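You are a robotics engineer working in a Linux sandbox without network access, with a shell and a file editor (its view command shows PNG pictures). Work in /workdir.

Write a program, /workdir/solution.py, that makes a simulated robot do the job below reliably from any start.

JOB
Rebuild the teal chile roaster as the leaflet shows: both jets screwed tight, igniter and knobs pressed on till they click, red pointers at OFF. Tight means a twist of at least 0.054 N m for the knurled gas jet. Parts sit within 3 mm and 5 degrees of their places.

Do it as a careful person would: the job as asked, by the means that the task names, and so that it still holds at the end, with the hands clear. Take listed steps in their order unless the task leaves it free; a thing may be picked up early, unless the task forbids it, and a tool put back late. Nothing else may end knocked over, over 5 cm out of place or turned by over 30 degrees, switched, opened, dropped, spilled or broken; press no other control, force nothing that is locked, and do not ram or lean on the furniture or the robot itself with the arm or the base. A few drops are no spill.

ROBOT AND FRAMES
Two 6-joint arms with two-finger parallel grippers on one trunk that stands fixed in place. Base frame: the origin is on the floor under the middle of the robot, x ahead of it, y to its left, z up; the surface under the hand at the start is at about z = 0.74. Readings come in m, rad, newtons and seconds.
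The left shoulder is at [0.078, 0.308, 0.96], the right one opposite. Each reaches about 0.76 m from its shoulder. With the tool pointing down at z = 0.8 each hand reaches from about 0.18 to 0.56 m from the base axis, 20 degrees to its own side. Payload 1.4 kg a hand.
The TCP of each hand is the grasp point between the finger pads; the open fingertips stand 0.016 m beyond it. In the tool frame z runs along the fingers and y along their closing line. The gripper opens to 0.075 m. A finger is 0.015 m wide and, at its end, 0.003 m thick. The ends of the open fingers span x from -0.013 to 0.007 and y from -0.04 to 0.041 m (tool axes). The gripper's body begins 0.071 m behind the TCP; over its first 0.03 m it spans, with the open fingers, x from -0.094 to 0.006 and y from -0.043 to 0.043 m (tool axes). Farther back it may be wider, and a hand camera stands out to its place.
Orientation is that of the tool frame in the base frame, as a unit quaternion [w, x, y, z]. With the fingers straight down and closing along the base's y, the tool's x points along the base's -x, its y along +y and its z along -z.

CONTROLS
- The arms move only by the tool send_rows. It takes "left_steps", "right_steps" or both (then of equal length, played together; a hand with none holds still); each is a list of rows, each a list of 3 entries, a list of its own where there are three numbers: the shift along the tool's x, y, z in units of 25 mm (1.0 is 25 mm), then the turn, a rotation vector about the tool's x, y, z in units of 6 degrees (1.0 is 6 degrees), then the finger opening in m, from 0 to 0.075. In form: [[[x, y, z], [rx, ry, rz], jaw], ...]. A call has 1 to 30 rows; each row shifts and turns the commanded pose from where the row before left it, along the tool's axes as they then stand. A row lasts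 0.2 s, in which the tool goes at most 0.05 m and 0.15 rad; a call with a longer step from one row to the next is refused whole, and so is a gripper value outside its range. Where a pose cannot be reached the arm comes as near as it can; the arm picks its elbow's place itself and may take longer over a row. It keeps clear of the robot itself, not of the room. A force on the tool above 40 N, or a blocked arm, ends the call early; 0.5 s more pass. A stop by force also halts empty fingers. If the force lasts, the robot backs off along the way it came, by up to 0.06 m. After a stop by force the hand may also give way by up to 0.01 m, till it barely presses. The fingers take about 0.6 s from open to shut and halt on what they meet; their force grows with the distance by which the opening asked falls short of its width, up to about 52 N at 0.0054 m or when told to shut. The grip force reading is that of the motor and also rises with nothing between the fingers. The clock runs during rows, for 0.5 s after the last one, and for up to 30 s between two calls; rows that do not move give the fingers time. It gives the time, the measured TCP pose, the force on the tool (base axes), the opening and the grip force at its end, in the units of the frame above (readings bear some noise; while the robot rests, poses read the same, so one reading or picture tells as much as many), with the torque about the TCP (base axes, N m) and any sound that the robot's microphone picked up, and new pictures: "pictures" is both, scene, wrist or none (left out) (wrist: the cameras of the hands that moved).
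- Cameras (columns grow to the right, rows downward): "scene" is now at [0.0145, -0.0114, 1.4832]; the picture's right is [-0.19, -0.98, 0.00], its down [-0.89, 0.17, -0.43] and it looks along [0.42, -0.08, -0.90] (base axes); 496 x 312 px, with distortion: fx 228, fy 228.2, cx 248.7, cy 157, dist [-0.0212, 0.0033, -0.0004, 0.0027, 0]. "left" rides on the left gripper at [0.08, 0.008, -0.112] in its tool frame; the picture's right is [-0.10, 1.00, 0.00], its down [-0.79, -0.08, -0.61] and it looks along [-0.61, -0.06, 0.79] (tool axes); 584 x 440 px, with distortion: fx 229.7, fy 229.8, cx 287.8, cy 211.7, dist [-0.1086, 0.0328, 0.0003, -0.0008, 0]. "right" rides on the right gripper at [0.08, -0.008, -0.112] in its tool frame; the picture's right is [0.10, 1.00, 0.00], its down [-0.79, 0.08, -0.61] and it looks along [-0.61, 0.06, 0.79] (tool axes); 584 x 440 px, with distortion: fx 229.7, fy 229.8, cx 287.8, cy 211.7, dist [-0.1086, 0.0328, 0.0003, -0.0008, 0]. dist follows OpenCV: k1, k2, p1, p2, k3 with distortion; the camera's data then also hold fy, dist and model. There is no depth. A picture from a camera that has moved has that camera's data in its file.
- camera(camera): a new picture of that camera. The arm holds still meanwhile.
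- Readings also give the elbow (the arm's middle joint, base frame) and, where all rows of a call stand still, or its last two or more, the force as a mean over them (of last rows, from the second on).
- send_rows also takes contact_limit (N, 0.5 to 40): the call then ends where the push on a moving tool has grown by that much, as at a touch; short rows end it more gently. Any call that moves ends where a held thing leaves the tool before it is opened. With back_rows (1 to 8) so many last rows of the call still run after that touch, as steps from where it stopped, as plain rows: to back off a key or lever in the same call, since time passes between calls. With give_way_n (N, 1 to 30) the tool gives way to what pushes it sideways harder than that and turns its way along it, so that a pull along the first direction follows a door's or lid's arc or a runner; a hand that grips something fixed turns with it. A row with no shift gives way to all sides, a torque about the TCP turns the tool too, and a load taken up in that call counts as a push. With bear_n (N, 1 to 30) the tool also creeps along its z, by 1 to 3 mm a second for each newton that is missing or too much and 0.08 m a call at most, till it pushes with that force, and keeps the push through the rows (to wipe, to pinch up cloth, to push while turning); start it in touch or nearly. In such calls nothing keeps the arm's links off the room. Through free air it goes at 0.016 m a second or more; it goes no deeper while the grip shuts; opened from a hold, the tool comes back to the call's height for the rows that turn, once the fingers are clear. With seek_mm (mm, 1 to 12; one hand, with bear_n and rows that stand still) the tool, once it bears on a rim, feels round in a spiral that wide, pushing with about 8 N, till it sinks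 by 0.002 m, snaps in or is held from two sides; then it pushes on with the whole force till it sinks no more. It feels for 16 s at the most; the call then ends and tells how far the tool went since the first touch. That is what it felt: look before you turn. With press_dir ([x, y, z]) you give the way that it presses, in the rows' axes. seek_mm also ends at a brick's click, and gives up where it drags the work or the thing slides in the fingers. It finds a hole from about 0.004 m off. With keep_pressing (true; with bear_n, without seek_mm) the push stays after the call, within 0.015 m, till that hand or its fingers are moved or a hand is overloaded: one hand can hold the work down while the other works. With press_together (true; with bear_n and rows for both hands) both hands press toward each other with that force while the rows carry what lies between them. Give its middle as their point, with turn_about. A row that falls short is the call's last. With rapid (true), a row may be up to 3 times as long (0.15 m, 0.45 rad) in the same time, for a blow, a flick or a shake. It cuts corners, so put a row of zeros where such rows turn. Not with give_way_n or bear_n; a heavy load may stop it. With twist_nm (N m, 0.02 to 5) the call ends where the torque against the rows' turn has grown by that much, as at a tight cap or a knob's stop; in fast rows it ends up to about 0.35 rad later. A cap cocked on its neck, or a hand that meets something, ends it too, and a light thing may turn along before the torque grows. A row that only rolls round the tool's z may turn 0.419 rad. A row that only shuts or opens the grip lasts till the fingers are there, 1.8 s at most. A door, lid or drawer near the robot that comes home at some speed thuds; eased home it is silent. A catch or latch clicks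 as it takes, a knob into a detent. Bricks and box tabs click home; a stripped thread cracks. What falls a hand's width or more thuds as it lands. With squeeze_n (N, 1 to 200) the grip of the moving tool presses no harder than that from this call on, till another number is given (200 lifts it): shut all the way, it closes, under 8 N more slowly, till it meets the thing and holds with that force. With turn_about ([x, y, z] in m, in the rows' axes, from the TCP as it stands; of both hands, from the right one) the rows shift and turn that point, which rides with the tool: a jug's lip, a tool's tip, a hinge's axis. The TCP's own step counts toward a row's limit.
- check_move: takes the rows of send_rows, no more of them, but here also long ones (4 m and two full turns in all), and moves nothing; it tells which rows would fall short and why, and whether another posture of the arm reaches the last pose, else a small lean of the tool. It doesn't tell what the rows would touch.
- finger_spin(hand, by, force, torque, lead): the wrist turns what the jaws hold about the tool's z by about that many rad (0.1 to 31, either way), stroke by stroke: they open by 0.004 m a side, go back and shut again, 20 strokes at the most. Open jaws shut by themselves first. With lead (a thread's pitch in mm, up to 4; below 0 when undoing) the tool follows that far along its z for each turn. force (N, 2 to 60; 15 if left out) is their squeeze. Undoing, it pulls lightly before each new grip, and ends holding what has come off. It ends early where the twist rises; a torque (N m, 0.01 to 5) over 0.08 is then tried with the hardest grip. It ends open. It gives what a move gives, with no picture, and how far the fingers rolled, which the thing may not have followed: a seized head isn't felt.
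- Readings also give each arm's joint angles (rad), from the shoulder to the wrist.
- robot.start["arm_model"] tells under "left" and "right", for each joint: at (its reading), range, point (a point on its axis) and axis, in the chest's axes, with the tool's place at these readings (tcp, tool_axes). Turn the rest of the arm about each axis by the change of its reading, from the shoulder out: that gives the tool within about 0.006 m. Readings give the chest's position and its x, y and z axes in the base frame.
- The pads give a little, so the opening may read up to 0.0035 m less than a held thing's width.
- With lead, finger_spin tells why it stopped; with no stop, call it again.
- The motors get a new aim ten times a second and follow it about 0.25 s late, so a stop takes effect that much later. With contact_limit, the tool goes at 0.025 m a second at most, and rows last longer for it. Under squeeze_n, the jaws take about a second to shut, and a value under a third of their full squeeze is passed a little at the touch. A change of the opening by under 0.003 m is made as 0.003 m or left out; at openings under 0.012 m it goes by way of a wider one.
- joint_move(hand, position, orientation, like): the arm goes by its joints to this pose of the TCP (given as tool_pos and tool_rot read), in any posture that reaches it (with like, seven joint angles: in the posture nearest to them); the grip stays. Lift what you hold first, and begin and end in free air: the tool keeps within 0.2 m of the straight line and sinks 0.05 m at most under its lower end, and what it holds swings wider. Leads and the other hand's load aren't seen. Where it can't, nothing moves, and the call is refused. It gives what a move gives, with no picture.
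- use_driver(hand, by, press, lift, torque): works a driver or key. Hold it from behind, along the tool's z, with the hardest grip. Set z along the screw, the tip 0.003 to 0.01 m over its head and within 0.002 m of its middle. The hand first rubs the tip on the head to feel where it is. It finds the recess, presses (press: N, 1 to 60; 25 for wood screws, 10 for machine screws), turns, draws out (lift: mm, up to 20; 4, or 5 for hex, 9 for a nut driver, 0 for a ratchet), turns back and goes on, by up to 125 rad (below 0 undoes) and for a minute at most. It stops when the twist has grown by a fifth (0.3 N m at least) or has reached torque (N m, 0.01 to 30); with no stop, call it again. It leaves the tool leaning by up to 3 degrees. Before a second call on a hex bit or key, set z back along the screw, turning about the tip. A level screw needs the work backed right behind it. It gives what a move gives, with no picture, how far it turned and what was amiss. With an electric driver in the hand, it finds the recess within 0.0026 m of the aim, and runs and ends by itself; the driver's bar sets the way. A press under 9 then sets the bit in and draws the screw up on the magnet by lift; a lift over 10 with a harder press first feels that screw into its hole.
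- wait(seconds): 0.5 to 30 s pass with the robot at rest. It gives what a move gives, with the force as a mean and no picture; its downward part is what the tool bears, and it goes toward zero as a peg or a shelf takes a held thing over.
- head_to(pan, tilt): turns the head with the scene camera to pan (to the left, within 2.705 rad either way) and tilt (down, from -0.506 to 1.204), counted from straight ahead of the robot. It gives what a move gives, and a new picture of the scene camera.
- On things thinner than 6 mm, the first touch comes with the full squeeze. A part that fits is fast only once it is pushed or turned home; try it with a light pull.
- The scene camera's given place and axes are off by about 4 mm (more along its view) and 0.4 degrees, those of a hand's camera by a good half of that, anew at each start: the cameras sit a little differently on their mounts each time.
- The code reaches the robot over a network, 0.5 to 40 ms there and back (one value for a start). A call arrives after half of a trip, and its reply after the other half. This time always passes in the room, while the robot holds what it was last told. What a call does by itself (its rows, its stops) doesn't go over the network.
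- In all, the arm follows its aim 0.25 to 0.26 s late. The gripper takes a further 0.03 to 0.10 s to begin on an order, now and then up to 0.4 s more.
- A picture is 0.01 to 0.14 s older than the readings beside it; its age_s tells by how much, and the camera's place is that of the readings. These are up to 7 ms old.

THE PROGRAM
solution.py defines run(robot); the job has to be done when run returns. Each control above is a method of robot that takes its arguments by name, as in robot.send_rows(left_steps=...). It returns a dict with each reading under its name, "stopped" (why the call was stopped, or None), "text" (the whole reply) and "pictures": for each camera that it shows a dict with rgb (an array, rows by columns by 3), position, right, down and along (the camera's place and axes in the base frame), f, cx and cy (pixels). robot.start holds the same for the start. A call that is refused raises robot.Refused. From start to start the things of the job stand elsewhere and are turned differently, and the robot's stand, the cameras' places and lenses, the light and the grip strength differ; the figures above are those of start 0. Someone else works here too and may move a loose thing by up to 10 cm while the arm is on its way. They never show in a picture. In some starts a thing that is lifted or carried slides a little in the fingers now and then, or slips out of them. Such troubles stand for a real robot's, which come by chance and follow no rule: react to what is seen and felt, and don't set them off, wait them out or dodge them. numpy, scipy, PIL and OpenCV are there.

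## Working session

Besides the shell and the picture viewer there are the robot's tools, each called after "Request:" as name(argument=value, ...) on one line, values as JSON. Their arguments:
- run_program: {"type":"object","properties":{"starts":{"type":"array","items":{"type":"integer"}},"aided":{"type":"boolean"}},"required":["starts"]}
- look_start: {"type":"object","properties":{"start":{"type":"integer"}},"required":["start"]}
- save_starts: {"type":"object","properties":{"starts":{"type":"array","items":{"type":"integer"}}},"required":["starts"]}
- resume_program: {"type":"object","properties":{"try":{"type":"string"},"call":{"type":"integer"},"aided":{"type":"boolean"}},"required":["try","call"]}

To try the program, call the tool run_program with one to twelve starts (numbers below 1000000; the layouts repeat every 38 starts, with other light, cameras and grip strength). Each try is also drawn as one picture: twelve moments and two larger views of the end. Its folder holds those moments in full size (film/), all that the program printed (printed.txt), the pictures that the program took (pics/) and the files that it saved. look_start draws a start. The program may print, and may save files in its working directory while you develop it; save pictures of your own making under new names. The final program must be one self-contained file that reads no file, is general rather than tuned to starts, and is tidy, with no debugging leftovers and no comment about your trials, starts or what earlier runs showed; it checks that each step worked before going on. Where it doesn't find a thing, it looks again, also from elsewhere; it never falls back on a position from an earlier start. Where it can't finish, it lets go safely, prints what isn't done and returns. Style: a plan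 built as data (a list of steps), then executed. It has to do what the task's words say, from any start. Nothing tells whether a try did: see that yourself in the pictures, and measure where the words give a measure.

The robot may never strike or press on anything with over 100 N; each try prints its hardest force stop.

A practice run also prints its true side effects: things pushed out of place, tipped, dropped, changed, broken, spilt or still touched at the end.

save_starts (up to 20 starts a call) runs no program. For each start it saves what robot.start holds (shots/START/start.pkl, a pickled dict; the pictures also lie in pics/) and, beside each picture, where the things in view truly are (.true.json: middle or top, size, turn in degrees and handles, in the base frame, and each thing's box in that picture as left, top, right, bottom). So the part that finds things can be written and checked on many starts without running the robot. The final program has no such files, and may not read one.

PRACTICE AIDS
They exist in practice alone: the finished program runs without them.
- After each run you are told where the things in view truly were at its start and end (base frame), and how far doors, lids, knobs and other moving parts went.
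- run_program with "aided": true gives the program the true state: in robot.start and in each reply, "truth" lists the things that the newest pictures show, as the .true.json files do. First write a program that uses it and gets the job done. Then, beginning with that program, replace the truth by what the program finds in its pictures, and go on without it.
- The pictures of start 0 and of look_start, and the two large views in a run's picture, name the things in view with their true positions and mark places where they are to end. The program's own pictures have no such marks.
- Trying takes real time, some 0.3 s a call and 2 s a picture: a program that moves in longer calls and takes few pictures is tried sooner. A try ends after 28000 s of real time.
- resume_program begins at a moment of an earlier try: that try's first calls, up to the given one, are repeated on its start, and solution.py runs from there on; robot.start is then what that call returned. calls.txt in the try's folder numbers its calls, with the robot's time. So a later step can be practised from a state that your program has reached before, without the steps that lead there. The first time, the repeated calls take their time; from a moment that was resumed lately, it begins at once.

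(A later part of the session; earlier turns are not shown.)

```bash
cd /workdir; cat src/84_skills.py
```

```text
# --------------------------------------------------------- moving the parts

# Where to try around a seat, in units of its play, along and across the camera's view.
HOPS = [(0, 0), (1.2, 0), (-1.2, 0), (0.6, 1), (-0.6, -1), (0.6, -1), (-0.6, 1),
        (0, 0), (2.4, 0), (-2.4, 0), (1.8, 1), (-1.8, -1), (1.8, -1), (-1.8, 1), (0, 2), (0, -2)]


def clear_height(grip, grasp, top):
    """By how much the fingers have to rise from a grasp to be clear of what they straddle."""
    return top + 9 - carry(grasp, hand_points(grip.opening)[0])[:, 2].min()


def top_of(kind, pose):
    return carry(pose, kind.surface)[:, 2].max()


def hover(bench, arm, grip, pose):
    """Bring the open hand to rest at a pose above a grasp, and take a picture."""
    arm.jaw = grip.opening
    bench.move(arm, pose)
    arm.settle(pose, tries=1)
    return bench.shoot(arm)


def reach_down(arm, grip, grasp, height):
    """Bring the open hand down to a grasp from that height."""
    back, above = grip.way_out(grasp, height)
    if norm((above - arm.pose)[:2, 3]) > 2:
        arm.settle(above, 1.5, 2, PADS[:3, 3])
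    arm.line(back, grasp)
    arm.settle(grasp, 0.8, 3, PADS[:3, 3])
    note("reached", twist(arm.pose, grasp))
    if arm.pose[2, 3] > grasp[2, 3] + 4:
        arm.failures.append(grasp)
        raise Trouble("something is in the fingers' way")


def close_on(arm, grip, grasp, height):
    """Go down to a grasp and take hold. Gives the pose of the still open hand."""
    reach_down(arm, grip, grasp, height)
    reached = arm.pose
    arm.grip(0, squeeze_n=grip.squeeze)
    note("gripped", arm.width, grip.width, twist(arm.pose, grasp))
    if not grip.fits(arm.width):
        arm.failures.append(grasp)
        raise Trouble("the fingers did not close on the part")
    return reached


def let_go(arm, grip, height):
    arm.relax()
    arm.grip(grip.opening + grip.spare)
    arm.load = None
    arm.line(*grip.way_out(arm.pose, height))


def by_handle(shot, pose):
    """The pose of the screen as its handle alone tells it, which is what counts for the fingers."""
    guess, shot.bodies = pose @ HANDLE_PLACE, shot.others(SCREEN.shape)
    places = grid(guess[:2, 3], 30, 2).reshape(-1, 3) + (0, 0, guess[2, 3])
    starts = HANDLE.guesses(shot, [at(0, 0, 0, yaw_of(guess) + turn) for turn in range(-12, 13, 4)], places, 1)
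    fit = max((fit_edges(shot, HANDLE, start, spread(4, 1.5, 1, 5), (8, 6, 4, 2, 2)) for start in (guess, *starts)),
              key=lambda fit: fit.score)
    note("handle", fit.score, twist(fit.pose, guess))
    if fit.score < 0.5:
        raise Trouble("the screen's handle can't be made out")
    return fit.pose @ inv(HANDLE_PLACE)


def approach(bench, arm, part, grip, grasp):
    """Measure a part anew from above a grasp on it. Gives the hand's pose for it and the height."""
    planned = part.pose @ grasp
    height = clear_height(grip, planned, top_of(part.kind, part.pose))
    shot = hover(bench, arm, grip, grip.way_out(planned, height)[-1])
    pose = bench.remeasure(arm, shot, part).pose
    if part.kind is SCREEN and part in bench.loose:
        pose = by_handle(shot, pose)
        part.pose = bench.rest(SCREEN, pose)[0]
    change = twist(pose @ grasp, planned)
    if part not in bench.loose or norm(change[:3]) > 12 or norm(change[3:]) > 0.25:
        part.doubt()
        raise Trouble(f"the {part.kind.name} is not where it was")
    return pose @ grasp, height


def pick(bench, route):
    arm, part, grip = route.arm, route.part, route.grip
    grasp, height = approach(bench, arm, part, grip, route.grasp)
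    try:
        reached = close_on(arm, grip, grasp, height)
        if part.kind is JET and arm.width > 14.7 and not part.misses:
            raise Trouble("the fingers hold the jet from end to end")
    except Trouble:
        part.doubt()
        part.misses += 1
        if part.misses > 1:
            bench.forget(part)
        raise
    bench.loose.remove(part)
    # The fingers square the part up between them, but not along their faces.
    offset = twist(inv(reached @ PADS) @ grasp @ PADS, np.eye(4)) * (1, 0, 1, 0, 1, 0)
    arm.load, arm.hold, arm.weight = part, grip, part.kind.weight
    arm.held = PADS @ nudge(np.eye(4), offset) @ inv(route.grasp @ PADS)
    arm.line(raised(arm.pose, part.kind.lift + 10))


def rake(bench, part):
    """Roll a lying part out into the open, with one fingertip behind it and the other ahead."""
    cost, arm, start, pull = plan_rake(bench, part)
    note("rake", cost, start, pull)
    if cost > 2 * HOPELESS:
        bench.forget(part)
        raise Trouble(f"no finger gets behind the {part.kind.name}")
    start, height = approach(bench, arm, part, RAKE, inv(part.pose) @ start)
    reach_down(arm, RAKE, start, height)
    arm.line(pull @ start, pace=4)
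    arm.settle(pull @ start, tries=1)
    part.pose = pull @ part.pose
    part.doubt()
    arm.line(raised(arm.pose, height + 10))
    bench.remeasure(arm, bench.shoot(arm), part)


def fetch(bench, step):
    """Take up a part for a step, or first set it free: one that lies in the way, or else the easiest."""
    def rank(route):
        pose = route.part.pose
        in_the_way = pose[2, 3] > ROASTER.level - 10 or (step.kind is SUPPORT and tilt_of(pose) > 15)
        return route.cost > HOPELESS, not in_the_way, route.cost

    route = min((Route(bench, part, step) for part in bench.search(step.kind)), key=rank)
    note("route", route.cost, route.arm.side, route.part.pose, route.part.pose @ route.grasp)
    if route.cramped and tilt_of(route.part.pose) > 80 and step.kind in (JET, IGNITER):
        rake(bench, route.part)
    elif route.cost < HOPELESS + 30 * bench.rejected.count(step):
        pick(bench, route)
    else:
        bench.rejected.append(step)
        bench.forget(route.part)
        raise Trouble(f"the {step.kind.name} lies where no hand can take it")


def slip_costs(before, helds):
    """How far-fetched it is that a part has moved so between the pads."""
    slide = norm(carry(inv(helds), PADS[None, :3, 3])[:, 0] - carry(inv(before), PADS[:3, 3]))
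    return slide / 130 + Rotation.from_matrix((helds @ inv(before))[:, :3, :3]).magnitude() / 8


def slid_supports(arm, shot):
    """Of all ways in which the pads may hold a support, those that suit a picture best."""
    slab, plane = SUPPORT.slab, grid((20, 38), (42, 50), 2).reshape(-1, 3)[:, [0, 2, 1]]
    spots = plane[norm(plane[:, None] - SUPPORT.surface * (1, 0, 1)).min(1) < 8]
    helds = np.array([[pivoted(arm.held, angle)] * len(spots) for angle in range(-110, 111, 4)])
    helds[..., :3, 3] += (PADS[:3, 3] - carry(helds[:, 0], spots)) * (1, 0, 1)
    helds = helds.reshape(-1, 4, 4)
    costs = slip_costs(arm.held, helds)
    likely = np.argsort(slab.coloured([shot], carry(arm.pose @ helds @ slab.place, slab.spots)) - costs / 3)[-12000:]
    helds, merits = helds[likely], slab.merits([shot], arm.pose @ helds[likely], 2) - costs[likely] / 2
    return list(helds[best_apart(carry(helds, slab.marks).reshape(-1, 9), merits, 7, 14)])


def swings(arm, shot, score):
    """Poses in the tool frame to which a load that is held far from its middle may have swung or slid."""
    if arm.load.kind is SUPPORT and score < 0.85:
        return slid_supports(arm, shot)
    if arm.load.kind in (LARGE_RING, LARGE_COVER) and score < 0.65:
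        axis = np.cross(arm.pose[2, :3], (arm.held - PADS)[:3, 3])
        return [pivoted(arm.held, angle, axis / norm(axis)) for angle in (-10, -5, 5, 10, 15, 20)]
    return []


def fit_load(arm, shot, model, slides, turns, reaches):
    """Fit the part in a hand to a picture. It may have moved between the pads by about so much."""
    def fit(held, start=None):
        lever = np.eye(6)
        lever[:3, 3:] = np.cross(np.eye(3), (held - PADS)[:3, 3]).T
        lever = np.kron(np.eye(2), arm.pose[:3, :3]) @ lever * np.r_[slides, np.radians(turns)]
        return fit_edges(shot, model, arm.pose @ held, lever @ lever.T, reaches, start)

    def merit(fit):
        outlined = kind.slab.merits([shot], fit.pose[None], 1.2)[0] if kind is SUPPORT else 0
        return fit.score * min(1, fit.count / 35) + outlined - slip_costs(before, inv(arm.pose) @ fit.pose[None])[0]

    kind, before = arm.load.kind, arm.held
    best = best_nearby(lambda start: fit(before, start), arm.pose @ before)
    if swung := [other for other in map(fit, swings(arm, shot, best.score)) if other.score > 0.46]:
        best = max(best, *swung, key=lambda other: merit(other) + 0.08 * (other is best))
    note("load " + kind.name, shot, kind, best, twist(inv(arm.pose) @ best.pose, arm.held))
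    if best.score > 0.4:
        arm.held = inv(arm.pose) @ best.pose
    if kind is IGNITER and pin(shot, arm.pose @ arm.held @ END_FOR_END) > 0.2 + 3 * pin(shot, arm.pose @ arm.held):
        arm.held = before @ END_FOR_END
    unknown = kind is SUPPORT and best.score < 0.33 and best.count > 20
    newly_unknown, arm.load.doubtful = unknown and not arm.load.doubtful, unknown
    if newly_unknown or norm(twist(arm.held, before)[3:]) > 0.2:
        raise Trouble(f"the {kind.name} has turned in the fingers")


def watch_load(bench, arm, distance, *fitting):
    """Fit an arm's load to a picture that the other hand takes from the side. Gives the landmarks in it."""
    load = arm.pose @ arm.held
    face = load[:3, 1] if arm.load.kind is SUPPORT else np.array([0, 0.4, 0])
    face = face * np.sign(face @ (0.3, arm.sign, 0))
    try:
        shot = bench.look(bench.other(arm), load[:3, 3], distance, face + (0.2, 0, -0.9))
    except Unseen:
        return []
    if shot.landmarks:
        shot.bodies += slot_veils(shot.eye, bench.roaster)
        fit_load(arm, shot, *fitting)
    return shot.landmarks


def measure_load(bench, arm):
    """Fit the part in the hand. Its own camera sees a support edge on, and little of the screen."""
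    shot, kind = bench.shoot(arm), arm.load.kind
    if not arm.hold.fits(arm.width):
        raise Trouble(f"the {kind.name} is no longer in the hand")
    if kind is SUPPORT:
        shot.landmarks += watch_load(bench, arm, 240, kind, (3, 0.1, 3), (0.1, 3, 0.1), (6, 4, 3, 2, 2))
    else:
        fit_load(arm, shot, kind, (2, 0.7, 1.2), (1.5, 3, 2), (9, 6, 4, 3, 2, 2))
    if kind is SCREEN and (arm.pose @ arm.held - arm.pose)[1, 3] * arm.sign < -50:
        shot.landmarks += watch_load(bench, arm, 270, RIM, (1.5, 1.5, 2), (3, 3, 3), (12, 9, 6, 4, 3, 2, 2))
    return shot


def watch_igniter(bench, arm):
    """Measure the igniter in one hand against the roaster, from two sides with the other. Tells whether it did."""
    before, sides = arm.held, ((0.7, 0.4 * arm.sign, -0.65), (-0.3, 0.7 * arm.sign, -0.6))
    with suppress(Unseen):
        pose = bench.inspect(bench.other(arm), IGNITER, inv(bench.roaster) @ arm.pose @ before, sides,
                             spread(3, 3, 7, 5))
        if pose is not None:
            arm.held = inv(arm.pose) @ bench.roaster @ pose
    note("watched", twist(arm.pose @ arm.held, arm.pose @ before))
    if norm(twist(arm.held, before)[3:]) > 0.2:
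        raise Trouble("the igniter has turned in the fingers")
    return arm.held is not before


def take_aim(bench, arm, pose, on_roaster):
    """Bring the load to a pose and measure it there, or a little to the side. Gives a picture from there."""
    aside = arm.load.kind.aside * on_roaster
    spot = min((pose @ at(0, y, 0) for y in (aside, -aside)), key=arm.strain)
    bench.move(arm, spot)
    arm.settle(spot, tries=1)
    shot = measure_load(bench, arm)
    if aside:
        arm.settle(pose, tries=1)
        shot = bench.shoot(arm)
    if on_roaster and arm.load.kind is IGNITER and gaze_of(pose) > 65 and watch_igniter(bench, arm):
        shot.landmarks.append(ROASTER)
    return shot


def lower(arm, pose):
    """Shake the load down while it sinks, and lean on it a little. Gives the height where it stays."""
    def height():
        return (arm.pose @ arm.held - pose @ arm.held)[2, 3]

    # A long pin that jams is freed by a push that gives way to all sides.
    for push, low, steered in [(0, 2, True), (2.5, 0, True)] + [(2.5, 1.5, False)] * (arm.load.kind.rim > 6):
        before = np.inf
        while low < height() < before - 1.5:
            before = height()
            arm.shake(arm.aim(raised(pose, max(0, before - 5)) if steered else arm.pose, (0, 0, -push)), 0.6)
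        arm.weight = 0.0
    return height()


def went_in(kind, depths):
    """Whether the last of the heights at which a part has come to rest is that of its seat."""
    *earlier, depth = depths
    if kind not in (JET, IGNITER):
        return depth < max(0.55 * kind.rim, max(depths) - 0.7 * kind.rim)
    return 0.7 < (np.median(earlier) - depth) / kind.rim < 1.2 if len(earlier) > 1 else depth < 2.8


def seek(bench, arm, station):
    """Lower the load to a pose and, while it rests too high, to others around. Tells whether it went in."""
    def hand(height=0.0):
        return at(*shift, height) @ bench.roaster @ place @ inv(arm.held)

    kind, place, depths, shift = arm.load.kind, inv(bench.roaster) @ station, [], (0, 0)
    on_roaster = place[2, 3] > -20
    for hop in HOPS[:8] if kind.steady else HOPS:
        arm.weight = kind.weight
        if depths:
            arm.line(hand(kind.lift + 6))
        if hop == (0, 0) or depths[-1] > kind.rim + 5:
            shift = (0, 0)
            shot = take_aim(bench, arm, hand(kind.lift + 8), on_roaster)
        if on_roaster and ROASTER not in shot.landmarks and not bench.surveyed:
            raise Unseen("the roaster is not where it was")
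        ahead = (bench.roaster @ place - shot.pose)[:2, 3]
        shift = kind.play * np.array([ahead, ahead[::-1] * (-1, 1)]).T @ hop / norm(ahead)
        arm.settle(hand(kind.lift), 0.5, 4, arm.held[:3, 3])
        note("poised", bench, arm, place, shift)
        if kind is SCREEN:
            arm.settle(hand(), 0.5, 4, arm.held[:3, 3])    # nothing guides it, so it is steered all the way
            note("lowered", bench, arm, place, 0.0)
            return True
        depths.append(lower(arm, hand()))
        note("lowered", bench, arm, place, depths[-1])
        if went_in(kind, depths) if on_roaster else depths[-1] < 6:
            return True
    arm.failures.append(hand())
    return False


def set_down(bench, arm):
    part = arm.load
    part.pose = arm.pose @ arm.held
    let_go(arm, arm.hold, clear_height(arm.hold, arm.pose, top_of(part.kind, part.pose)))
    bench.loose.append(part)
    return part


def pull_free(bench, arm):
    """Lift the load off what it rests on. If it is jammed there, let it go rather than drag things along."""
    start = arm.pose
    arm.line(raised(start, 35))
    arm.shake(arm.command)
    if (arm.pose - start)[2, 3] < 12:
        bench.forget(part := set_down(bench, arm))
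        raise Trouble(f"the {part.kind.name} is jammed")


def tip_over(bench, arm):
    """Let a flat part go on bare table, to take it anew once it lies there. Tells whether there is a way to."""
    cost, pose = plan_tipping(arm, arm.load.kind, arm.hold, arm.held, bench.relief(arm=arm))
    note("tipping", cost, pose)
    if cost < HOPELESS:
        bench.move(arm, raised(pose, 30))
        arm.settle(raised(pose, 30 if arm.load.doubtful else 8), tries=1)
        lower(arm, pose)
        bench.forget(set_down(bench, arm))
    return cost < HOPELESS


def put_back(bench):
    """Set the part in the hand down where it was taken."""
    seek(bench, bench.carrier, bench.carrier.load.pose)
    part = set_down(bench, bench.carrier)
    part.pose = bench.rest(part.kind, part.pose)[0]
    part.doubt()


def sits_right(step, pose, room):
    off, turn = (pose - step.seat)[:3, 3], wrap(yaw_of(inv(step.seat) @ pose), step.kind.symmetry)
    note("confirm", off, tilt_of(pose), turn)
    return (norm(off[:2]) < room and abs(off[2]) < max(3, 0.4 * step.kind.rim) and tilt_of(pose) < step.kind.lean
            and (abs(turn) < 4.2 or step.kind.symmetry == ROUND))


def confirm(bench, arm, step, part):
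    """Look whether a part sits on its seat, if in doubt from more sides, and book it so."""
    # At first the part is asked to sit well inside the 3 mm, since this measure has its own error.
    room = min(3.0, 2.2 + 0.25 * bench.rejected.count(step))
    if step.kind is SCREEN:
        with suppress(Trouble):
            part.pose = by_handle(bench.look(arm, (part.pose @ HANDLE_PLACE)[:3, 3], 150), part.pose)
    guess, poses = inv(bench.roaster) @ part.pose, []
    for directions in ((RIGHTWARD, LEFTWARD), (FORWARD, DOWNWARD)):
        if (pose := bench.inspect(arm, step.kind, guess, directions)) is not None:
            poses.append(pose)
            mean = nudge(pose, twist(poses[0], pose) / 2)
            part.pose = bench.roaster @ mean
            if sits_right(step, mean, room):
                bench.loose.remove(part)
                return bench.fitted.append(step)
    if not poses:
        bench.forget(part)
    part.doubt()
    bench.rejected.append(step)
    raise Trouble(f"the {step.kind.name} does not sit right")


def deliver(bench, step):
    """Bring the part in the hand to its seat, or to where a hand can take it better."""
    arm, part = bench.carrier, bench.carrier.load
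    route = Route(bench, part, step)
    note("station", route.cost, route.final, route.station)
    if part.kind.slab and (part.doubtful or route.cost > AWKWARD) and tip_over(bench, arm):
        return None
    if route.cost > 2 * HOPELESS:
        return put_back(bench)
    if not seek(bench, arm, route.station) and not part.kind.steady:
        pull_free(bench, arm)
        if part.kind is SUPPORT:
            tip_over(bench, arm)
        elif part.kind is JET or part.pose[2, 3] < ROASTER.level - 20:
            put_back(bench)
        raise Trouble(f"the {part.kind.name} does not go into its seat")
    set_down(bench, arm)
    if route.final:
        confirm(bench, arm, step, part)
    else:
        part.pose = bench.rest(part.kind, part.pose)[0]


# ----------------------------------------------------- fastening the parts

SWING = 109.0    # degrees that the wrist rolls to either side


def take_seated(bench, arm, grip, grasp, top):
    """Take hold of something on the roaster, by a grasp and below a top in the roaster's frame."""
    height = clear_height(grip, grasp, top)
    shot = hover(bench, arm, grip, raised(bench.roaster @ grasp, height))
    if ROASTER not in shot.landmarks and not bench.surveyed:
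        raise Unseen("the roaster is not where it was")
    close_on(arm, grip, bench.roaster @ grasp, height)
    return height


def take_fitted(bench, arm, grip, grasp, step):
    """Take hold of a step's part on its seat. If the fingers find nothing there, it counts as lost."""
    try:
        return take_seated(bench, arm, grip, inv(bench.roaster) @ grasp, top_of(step.kind, step.seat))
    except Trouble:
        if arm.width < 4:
            bench.fitted.remove(step)
            bench.lose(step.kind, bench.roaster @ step.seat)
        raise


def screw(bench, step):
    """Screw a jet down in strokes of the wrist, until it holds against three fresh grips running."""
    def grasp(yaw):
        point = carry(bench.roaster @ step.seat, (0, 0, max(0.5, 3 - turned / 360)))
        return pinch(point, arm.heading(point) + yaw)

    def roll(start, angle):
        """Turn clockwise. Gives the twist in N m, as the motor and the joint's lag tell it."""
        arm.play([arm.aim(grasp(yaw)) for yaw in np.linspace(start, start - angle, angle // 8 + 2)[1:]])
        lag = (arm.command - arm.bias - arm.q)[5]
        return (arm.reply[arm.side + "_torque"][2] + lag * STIFFNESS[5] / 1000) / 2

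    def regrip(yaw):
        """Open, roll back if the wrist is near its limit, and close again."""
        arm.relax()
        arm.grip(grip.opening)
        if yaw < 31 - SWING:
            arm.follow([arm.aim(grasp(back)) for back in np.linspace(yaw, SWING, 20)], 46)
            yaw = SWING
        arm.settle(grasp(yaw), 1.2, 2)
        arm.grip(0, squeeze_n=grip.squeeze)
        if not grip.fits(arm.width):
            raise Trouble("the fingers did not close on the jet")
        return yaw

    grip, turned, holds, last_hold = Grip(None, 13.7, 23, 30), 0, 0, 0
    arm = bench.nearer_arm(carry(bench.roaster, step.seat[:3, 3]))
    take_fitted(bench, arm, grip, grasp(-20), step)
    arm.grip(grip.opening)
    idle, yaw = np.mean([roll(start, 20) for start in (-20, -40, -60)]), -80
    while holds < 3:
        if turned > 1700:
            raise Trouble("the jet does not get tight")
        if yaw < 31 - SWING or (holds and last_hold == turned):
            yaw = regrip(yaw)
        angle = 31 if 45 < turned < 1000 and not holds else 8
        effort = roll(yaw, angle) - idle
        yaw, turned = yaw - angle, turned + angle
        if effort > 0.1:
            holds, last_hold = holds + 1, turned
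        elif turned > last_hold + 32:
            holds = 0
        note("screw", turned, effort, idle, arm.width, twist(arm.pose, grasp(yaw)))
    let_go(arm, grip, 25)


def press(bench, step):
    """Push a part home, harder and harder until it clicks."""
    kind, relief, options = step.kind, bench.relief(without=step), []
    for arm, grip in itertools.product(bench.arms, kind.grips[-2:]):
        grasps = (bench.roaster @ step.seat @ kind.turns[:, None] @ grip.poses).reshape(-1, 4, 4)
        cost = hand_costs(arm, grasps, grip.opening, relief) + 15 * (grip is not kind.grips[-1])
        cost[cost < np.inf] += np.minimum(arm.strain(arm.overshoot(grasps[cost < np.inf], (0, 0, -28))), 100)
        options.append((cost.min(), arm, grip, grasps[cost.argmin()]))
    cost, arm, grip, grasp = min(options, key=lambda option: option[0])
    note("press", cost, arm.side, grasp, grip.width)
    height = take_fitted(bench, arm, grip, grasp, step)
    pose, clicks = arm.pose, arm.clicks
    for force in range(8, 37, 4):
        arm.follow([arm.aim(pose, (0, 0, -force))], 15)
        arm.shake(arm.command, np.interp(force, (16, 28), (0, 0.7)))
        note("push", force, twist(arm.pose, pose), arm.clicks - clicks)
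        if arm.clicks > clicks:
            return let_go(arm, grip, height)
    arm.failures.append(grasp)
    raise Trouble(f"the {kind.name} does not click")


# ------------------------------------------------------ sliding the roaster

STRETCH = 12.0    # by so much the arm gives before the roaster follows


def drag(bench, arm, grip, shift):
    """Pull the roaster along the table, bearing some of its weight and building up the force that it takes."""
    goal, force, lift, bench.surveyed = frame(shift) @ arm.pose, 9.0, 6.0, False
    for _ in range(14):
        before = arm.pose
        left = (goal - before)[:3, 3] * (1, 1, 0)
        if left @ shift < 8 * norm(shift) or (before - goal)[2, 3] > 5:
            break
        way = left / norm(left)
        pose = frame(-way * max(0, norm(left) - 20)) @ goal
        try:
            arm.follow([arm.aim(pose, way * force + (0, 0, lift))], 15)
        except Blocked:
            lift = min(lift + 2, 12)
        if not grip.fits(arm.width):
            raise Trouble("the roaster has slipped out of the fingers")
        bench.calibration.put(ROASTER, frame((arm.pose - before)[:3, 3]) @ bench.roaster, 6, 3)
        force = np.clip(force + 0.15 * (pose - arm.pose)[:3, 3] @ way, 0, 17)
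    note("drag", arm.pose, twist(arm.pose, goal), force, lift, arm.width)


def towing_grasp(bench, arm, shift):
    """A grasp on the igniter's socket or the burner's collar. Pulled by the one that trails, the roaster veers."""
    across, options = wrap(yaw_of(bench.roaster), 180) - 90 * arm.sign, []
    for point, yaw, grip in (((*SOCKET, 1.5), -45 * arm.sign, Grip(None, 18.8, 33)),
                             ((42.6, 0, 0.5), across, Grip(None, 4.8, 19))):
        point = carry(bench.roaster, point)
        grasps, trails = pinches(point, [yaw], range(0, 50, 3)), point[0] > bench.roaster[0, 3]
        cost = (arm.strain(grasps) + arm.strain(raised(grasps, 20)) + 0.5 * tilt_of(grasps) + 50 * trails
                + np.minimum(arm.strain(at(shift - 25, 0, 0) @ grasps), 60)
                + 30 * sum(norm(pose[:3, 3] - point) < 50 for pose in arm.failures))
        options.append((cost.min(), grip, grasps[cost.argmin()]))
    cost, grip, grasp = min(options, key=lambda option: option[0])
    if cost == np.inf:
        raise Trouble("the roaster is out of reach")
    return grip, grasp


def bring_roaster(bench):
    """Slide the roaster straight in, to where upright hands can work on it."""
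    arm = bench.nearer_arm(bench.roaster[:3, 3])
    lane = carry(bench.roaster, (-32, 0, 0))[1]
    goal = 345 if abs(yaw_of(bench.roaster)) < 90 else 320
    for _ in range(10):
        if bench.roaster[0, 3] < goal + 18:
            return
        shift = max(-100, goal - bench.roaster[0, 3]) - STRETCH
        grip, grasp = towing_grasp(bench, arm, shift)
        take_seated(bench, arm, grip, inv(bench.roaster) @ grasp, 9)
        try:
            drag(bench, arm, grip, np.array([shift, np.clip(lane - grasp[1, 3], -10, 10), 0]))
        except Trouble:
            arm.failures.append(grasp)
            raise
        let_go(arm, grip, 35)
        if ROASTER not in bench.shoot(arm).landmarks:
            bench.survey_roaster(arm)
    raise Trouble("the roaster does not come within reach")
```

```bash
cd /workdir; cat src/82_route.py src/90_plan.py src/95_run.py; cat src/05_dev.py
```

```text
# ----------------------------------------------------- planning the grasps

EXTRA_MOVE = 25.0    # the cost of setting a part down once more
CRAMPED, AWKWARD, HOPELESS = 50.0, 130.0, 200.0
TIPPING_ATTITUDES = np.array([hand_pose((0, 0, 0), yaw, lean) @ at(0, 0, 0, roll) for yaw in range(-90, 91, 30)
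                              for lean in range(0, 73, 9) for roll in range(-180, 180, 30)])


def hand_costs(arm, poses, opening, relief):
    """What it costs to bring the open hand down to each of these poses."""
    lean = np.degrees(np.arccos(np.clip(-poses[..., 2, 2], -1, 1)))
    cost = (arm.strain(poses) + 0.5 * np.minimum(arm.strain(drawn_back(poses, 25)), 100)
            + 0.15 * lean + 0.3 * np.maximum(0, gaze_of(poses) - 80))
    for pose in arm.failures:
        cost += np.interp(norm(carry(poses, HAND_CORNERS) - carry(pose, HAND_CORNERS)).max(-1), (20, 45), (30, 0))
    near = (cost < np.inf) & (lean < 74)
    tips, rest = hand_points(opening)
    for points, margin, room, price in ((tips, 1, 1.5, 100), (tips, 2, 0, 2), (tips, 4, 0, 0.5),
                                        (rest, 4, 3, 30), (rest, 9, 15, 0.5)):
        lack = np.maximum(0, room - relief.clearance(poses[near], points, margin))
        cost[near] += price * np.minimum(lack, 10)
    return np.where(near, cost, np.inf)


def bare_places(relief, radius):
    """Some places near the robot where the table has room for a part."""
    places = grid((380, 0), (160, 420), 20).reshape(-1, 3) + (0, 0, TABLE)
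    places = places[(relief.height(places, radius + 25) == TABLE) & (places[:, 0] > 180 + radius)]
    crowding = sum(relief.height(places, radius + more) > TABLE for more in (50, 80))
    merit = -abs(places[:, 0] - 300) - abs(abs(places[:, 1]) - 200) / 2 - 60 * crowding
    return places[best_apart(places, merit, 120, 5)]


def plan_tipping(arm, kind, grip, held, relief):
    """The cost and the hand's pose for letting a part go at bare table, so that it tips into a way of resting."""
    places = sorted(bare_places(relief, kind.radius), key=lambda place: norm(place - SHOULDER[arm.side]))[:2]
    hands = np.reshape([at(*place, arm.heading(place)) @ TIPPING_ATTITUDES for place in places], (-1, 4, 4))
    slant = np.degrees(np.arccos(np.max([(hands @ held)[:, 2, :3] @ rest[2, :3] for rest in kind.rests], 0) * 0.999))
    hands, slant = hands[slant < 68], slant[slant < 68]
    part, hand = (carry(hands, points)[..., 2].min(1)
                  for points in (carry(held, kind.surface), np.vstack(hand_points(grip.opening))[::3]))
    fall = np.maximum(0, part - hand + 4)
    hands[:, 2, 3] += TABLE + fall - part
    return min(zip(hand_costs(arm, hands, grip.opening, relief) + 0.5 * slant + fall, hands),
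               key=lambda option: option[0], default=(np.inf, None))


class Route:
    """The cheapest way of a part to its seat, if need be with a new grasp on the way."""

    def __init__(self, bench, part, step):
        self.part, self.kind, self.arm = part, part.kind, bench.carrier
        self.relief = bench.relief(without=part)
        self.ways = list(itertools.product(bench.arms, self.kind.grips))
        self.stations = [bench.roaster @ step.seat]
        self.solve()
        if self.cost > EXTRA_MOVE + 10:
            self.stations += self.spare_seats(bench) + self.spare_places()
            self.solve()
        if self.cost > HOPELESS and self.kind.slab and not bench.carrier:
            self.choose_grasp([self.tipping_costs(arm, grip) for arm, grip in self.ways])

    def spare_seats(self, bench):
        others = [other.pose for other in bench.loose if other is not self.part]
        return [seat @ at(0, 0, 0, turn) for seat in bench.free_seats(self.kind)
                if all(norm((seat - pose)[:3, 3]) > 20 for pose in others)
                for turn in self.kind.spare_turns]

    def spare_places(self):
        if (rest := self.kind.rest_like(self.part.pose)) is None:
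            return []
        return [frame(place) @ attitude for place in bare_places(self.relief, self.kind.radius)
                for attitude in headings(ROLLED if rest is NOSED else rest, self.kind.symmetry, 30)]

    def tipping_costs(self, arm, grip):
        """For each grasp, what it costs to go on by letting the part tip over on the table."""
        within_reach = self.costs(arm, grip, self.part.pose, grip.poses, self.relief).min(0) < AWKWARD
        return np.array([plan_tipping(arm, self.kind, grip, inv(grasp), self.relief)[0] if reached else np.inf
                         for grasp, reached in zip(grip.poses, within_reach)])

    def costs(self, arm, grip, pose, grasps, relief):
        """Rows for the part's equal turns, and columns for the grasps."""
        return grip.risk + hand_costs(arm, pose @ self.kind.turns[:, None] @ grasps, grip.opening, relief)

    def solve(self):
        """Find what it costs to go on from each station, and from that the best next move."""
        tables = [np.array([self.costs(arm, grip, station, grip.poses, self.relief).min(0)
                            for station in self.stations]) for arm, grip in self.ways]
        onward = np.r_[0, np.full(len(self.stations) - 1, np.inf)]
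        for _ in range(4):
            after = [(1.5 * table + onward[:, None]).min(0) for table in tables]
            again = np.min([(table + then).min(1) for table, then in zip(tables, after)], 0)
            onward = np.minimum(onward, again + EXTRA_MOVE)
        if self.arm and self.arm.load:
            self.choose_station(onward)
        else:
            self.choose_grasp(after)

    def choose_grasp(self, after):
        options, self.cramped = [], True
        for (arm, grip), then in zip(self.ways, after):
            first = self.costs(arm, grip, self.part.pose, grip.poses, self.relief)
            cost = first + then
            self.cramped &= not np.any((first < CRAMPED + grip.risk) & (cost < HOPELESS))
            turn, grasp = np.unravel_index(cost.argmin(), cost.shape)
            options.append((cost.min(), arm, grip, self.kind.turns[turn] @ grip.poses[grasp]))
        self.cost, self.arm, self.grip, self.grasp = min(options, key=lambda option: option[0])

    def choose_station(self, onward):
        """Where to set the part down as it now sits in the hand, and at which of its equal turns."""
        cost = np.array([self.costs(self.arm, self.arm.hold, station, inv(self.arm.held)[None], self.relief)
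                         for station in self.stations])[..., 0] * 1.5 + onward[:, None]
        station, turn = np.unravel_index(cost.argmin(), cost.shape)
        self.cost, self.final = cost.min(), station == 0
        self.station = self.stations[station] @ self.kind.turns[turn]


RAKE = Grip(np.array([at(-gap, 0, 7) @ frame(w=(0, np.radians(tilt), 0)) @ pinch((9, 0, 0), yaw, lean)
                      for gap in (3, 5, 7) for tilt in (0, 10) for yaw in (90, 270) for lean in (-15, 0, 15, 30)]),
            0, 18)


def plan_rake(bench, part):
    """Cost, arm, first pose and pull of the best way to roll a lying part to where it can be taken."""
    kind, relief, options = part.kind, bench.relief(without=part), []
    middle = carry(part.pose, kind.shape[0].core().mean(0))
    ground = at(*middle[:2], middle[2] - kind.radius, yaw_of(part.pose @ inv(ALONG_X)))
    for arm, heading in itertools.product(bench.arms, (60, 75, 90, 105, 120, 240, 255, 270, 285, 300)):
        way = (ground @ at(0, 0, 0, heading))[:3, 0]
        starts = np.vstack([ground @ at(x, 0, 0, heading) @ RAKE.poses for x in (-6, 0, 6)])
        lead = np.tile(carry(RAKE.poses, PADS[:3, 3][None])[:, 0, 0], 3)
        first = hand_costs(arm, starts, RAKE.opening, relief) + 3 * lead + 0.1 * abs(heading % 180 - 90)
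        worst = 0
        for length in (8, 13, 20, 30, 42) if first.min() < 2 * HOPELESS else ():
            pull = frame(length * way)
            worst = np.maximum(worst, hand_costs(arm, pull @ starts, RAKE.opening, relief))
            cost = first + worst + min(
                hand_costs(arm, pull @ part.pose @ grip.poses, grip.opening, relief).min() for grip in kind.grips)
            options.append((cost.min() - 0.1 * length, arm, starts[cost.argmin()], pull))
    return min(options, key=lambda option: option[0], default=(np.inf, None, None, None))


# ---------------------------------------------------------------- the plan

@dataclass(eq=False)
class Step:
    name: str
    kind: Kind
    seat: np.ndarray
    fasten: object = None


def slot(angle):
    return at(0, 0, 0, angle) @ at(101.65, 0, 1, 180)


PLAN = [
    Step("screw in the left gas jet", JET, at(*STUDS[0], 3), screw),
    Step("screw in the right gas jet", JET, at(*STUDS[1], 3), screw),
    Step("press in the igniter", IGNITER, at(*SOCKET, 2), press),
    Step("set the burner body over the jets", BURNER, at(0, 0, 0)),
    Step("set on the large flame ring", LARGE_RING, at(0, 0, 24)),
    Step("set on the large flame cover", LARGE_COVER, at(0, 0, 32)),
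    Step("set on the small flame ring", SMALL_RING, at(0, 0, 36)),
    Step("set on the small flame cover", SMALL_COVER, at(0, 0, 44)),
    Step("put in the back left pan support", SUPPORT, slot(45)),
    Step("put in the back right pan support", SUPPORT, slot(315)),
    Step("put in the front left pan support", SUPPORT, slot(135)),
    Step("put in the front right pan support", SUPPORT, slot(225)),
    Step("press on the left knob", KNOB, at(*STEMS[0], 3), press),
    Step("press on the right knob", KNOB, at(*STEMS[1], 3), press),
    Step("lay the screen on the supports", SCREEN, at(0, 0, 70.5, -90)),
]


# ---------------------------------------------------------- doing the plan

PATIENCE = 14    # troubles that one piece of work may meet


def get_bearings(bench):
    bench.find_landmarks()
    for arm in bench.arms:
        bench.place_lens(arm)
        bench.survey_roaster(arm)


def do_step(bench, step):
    """Move a part until it sits on its seat, and fasten it there."""
    for _ in range(12):
        if step in bench.fitted:
            return step.fasten and step.fasten(bench, step)
        (deliver if bench.carrier else fetch)(bench, step)
    raise Trouble(f"the {step.kind.name} does not get nearer to its seat")


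def recover(bench, trouble):
    """After a trouble: stop pushing, see what the hands still hold, and lift them clear."""
    for arm in bench.arms:
        arm.bias = np.zeros(6)
        if arm.pose[2, 3] > 930 and not arm.load:
            continue
        arm.relax()
        if arm.load and not arm.hold.fits(arm.width):
            bench.lose(arm.load.kind, arm.pose @ arm.held)
            arm.load = None
        arm.weight = arm.load.kind.weight if arm.load else 0.0
        if not arm.load and arm.jaw == 0:
            arm.grip(arm.width + 12)
        arm.line((raised if arm.load else drawn_back)(arm.pose, 30))
        if arm.load and arm.load.kind is SUPPORT:
            with suppress(Trouble):
                measure_load(bench, arm)
    if isinstance(trouble, Unseen):
        arm = bench.carrier or bench.nearer_arm(bench.roaster[:3, 3])
        try:
            bench.survey_roaster(arm)
        except Unseen:
            bench.survey_roaster(bench.other(arm))


def persist(bench, work, *arguments):
    """Do a piece of work, and after a trouble go on with it from where things then stand."""
    trouble = None
    for _ in range(PATIENCE):
        try:
            if trouble:
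                recover(bench, trouble)
            return work(bench, *arguments)
        except (Trouble, bench.robot.Refused) as error:
            note("TROUBLE", str(error))
            trouble = error
    raise Trouble(str(trouble))


def stand_back(bench):
    """Put back what a hand still holds, and take both hands out of the way."""
    if bench.carrier:
        put_back(bench)
    for arm in bench.arms:
        bench.park(arm)


def run(robot):
    bench, todo = Bench(robot), list(PLAN)
    try:
        for work in (get_bearings, bring_roaster, Bench.survey_parts):
            persist(bench, work)
        for step in PLAN:
            persist(bench, do_step, step)
            todo.remove(step)
    except Trouble as trouble:
        print(f"Stopped, because {trouble}. Not done:", *(step.name for step in todo), sep="\n- ")
    try:
        persist(bench, stand_back)
    except Trouble as trouble:
        print(f"The hands are not out of the way, because {trouble}.")
def note(*a, **k):
    pass
```

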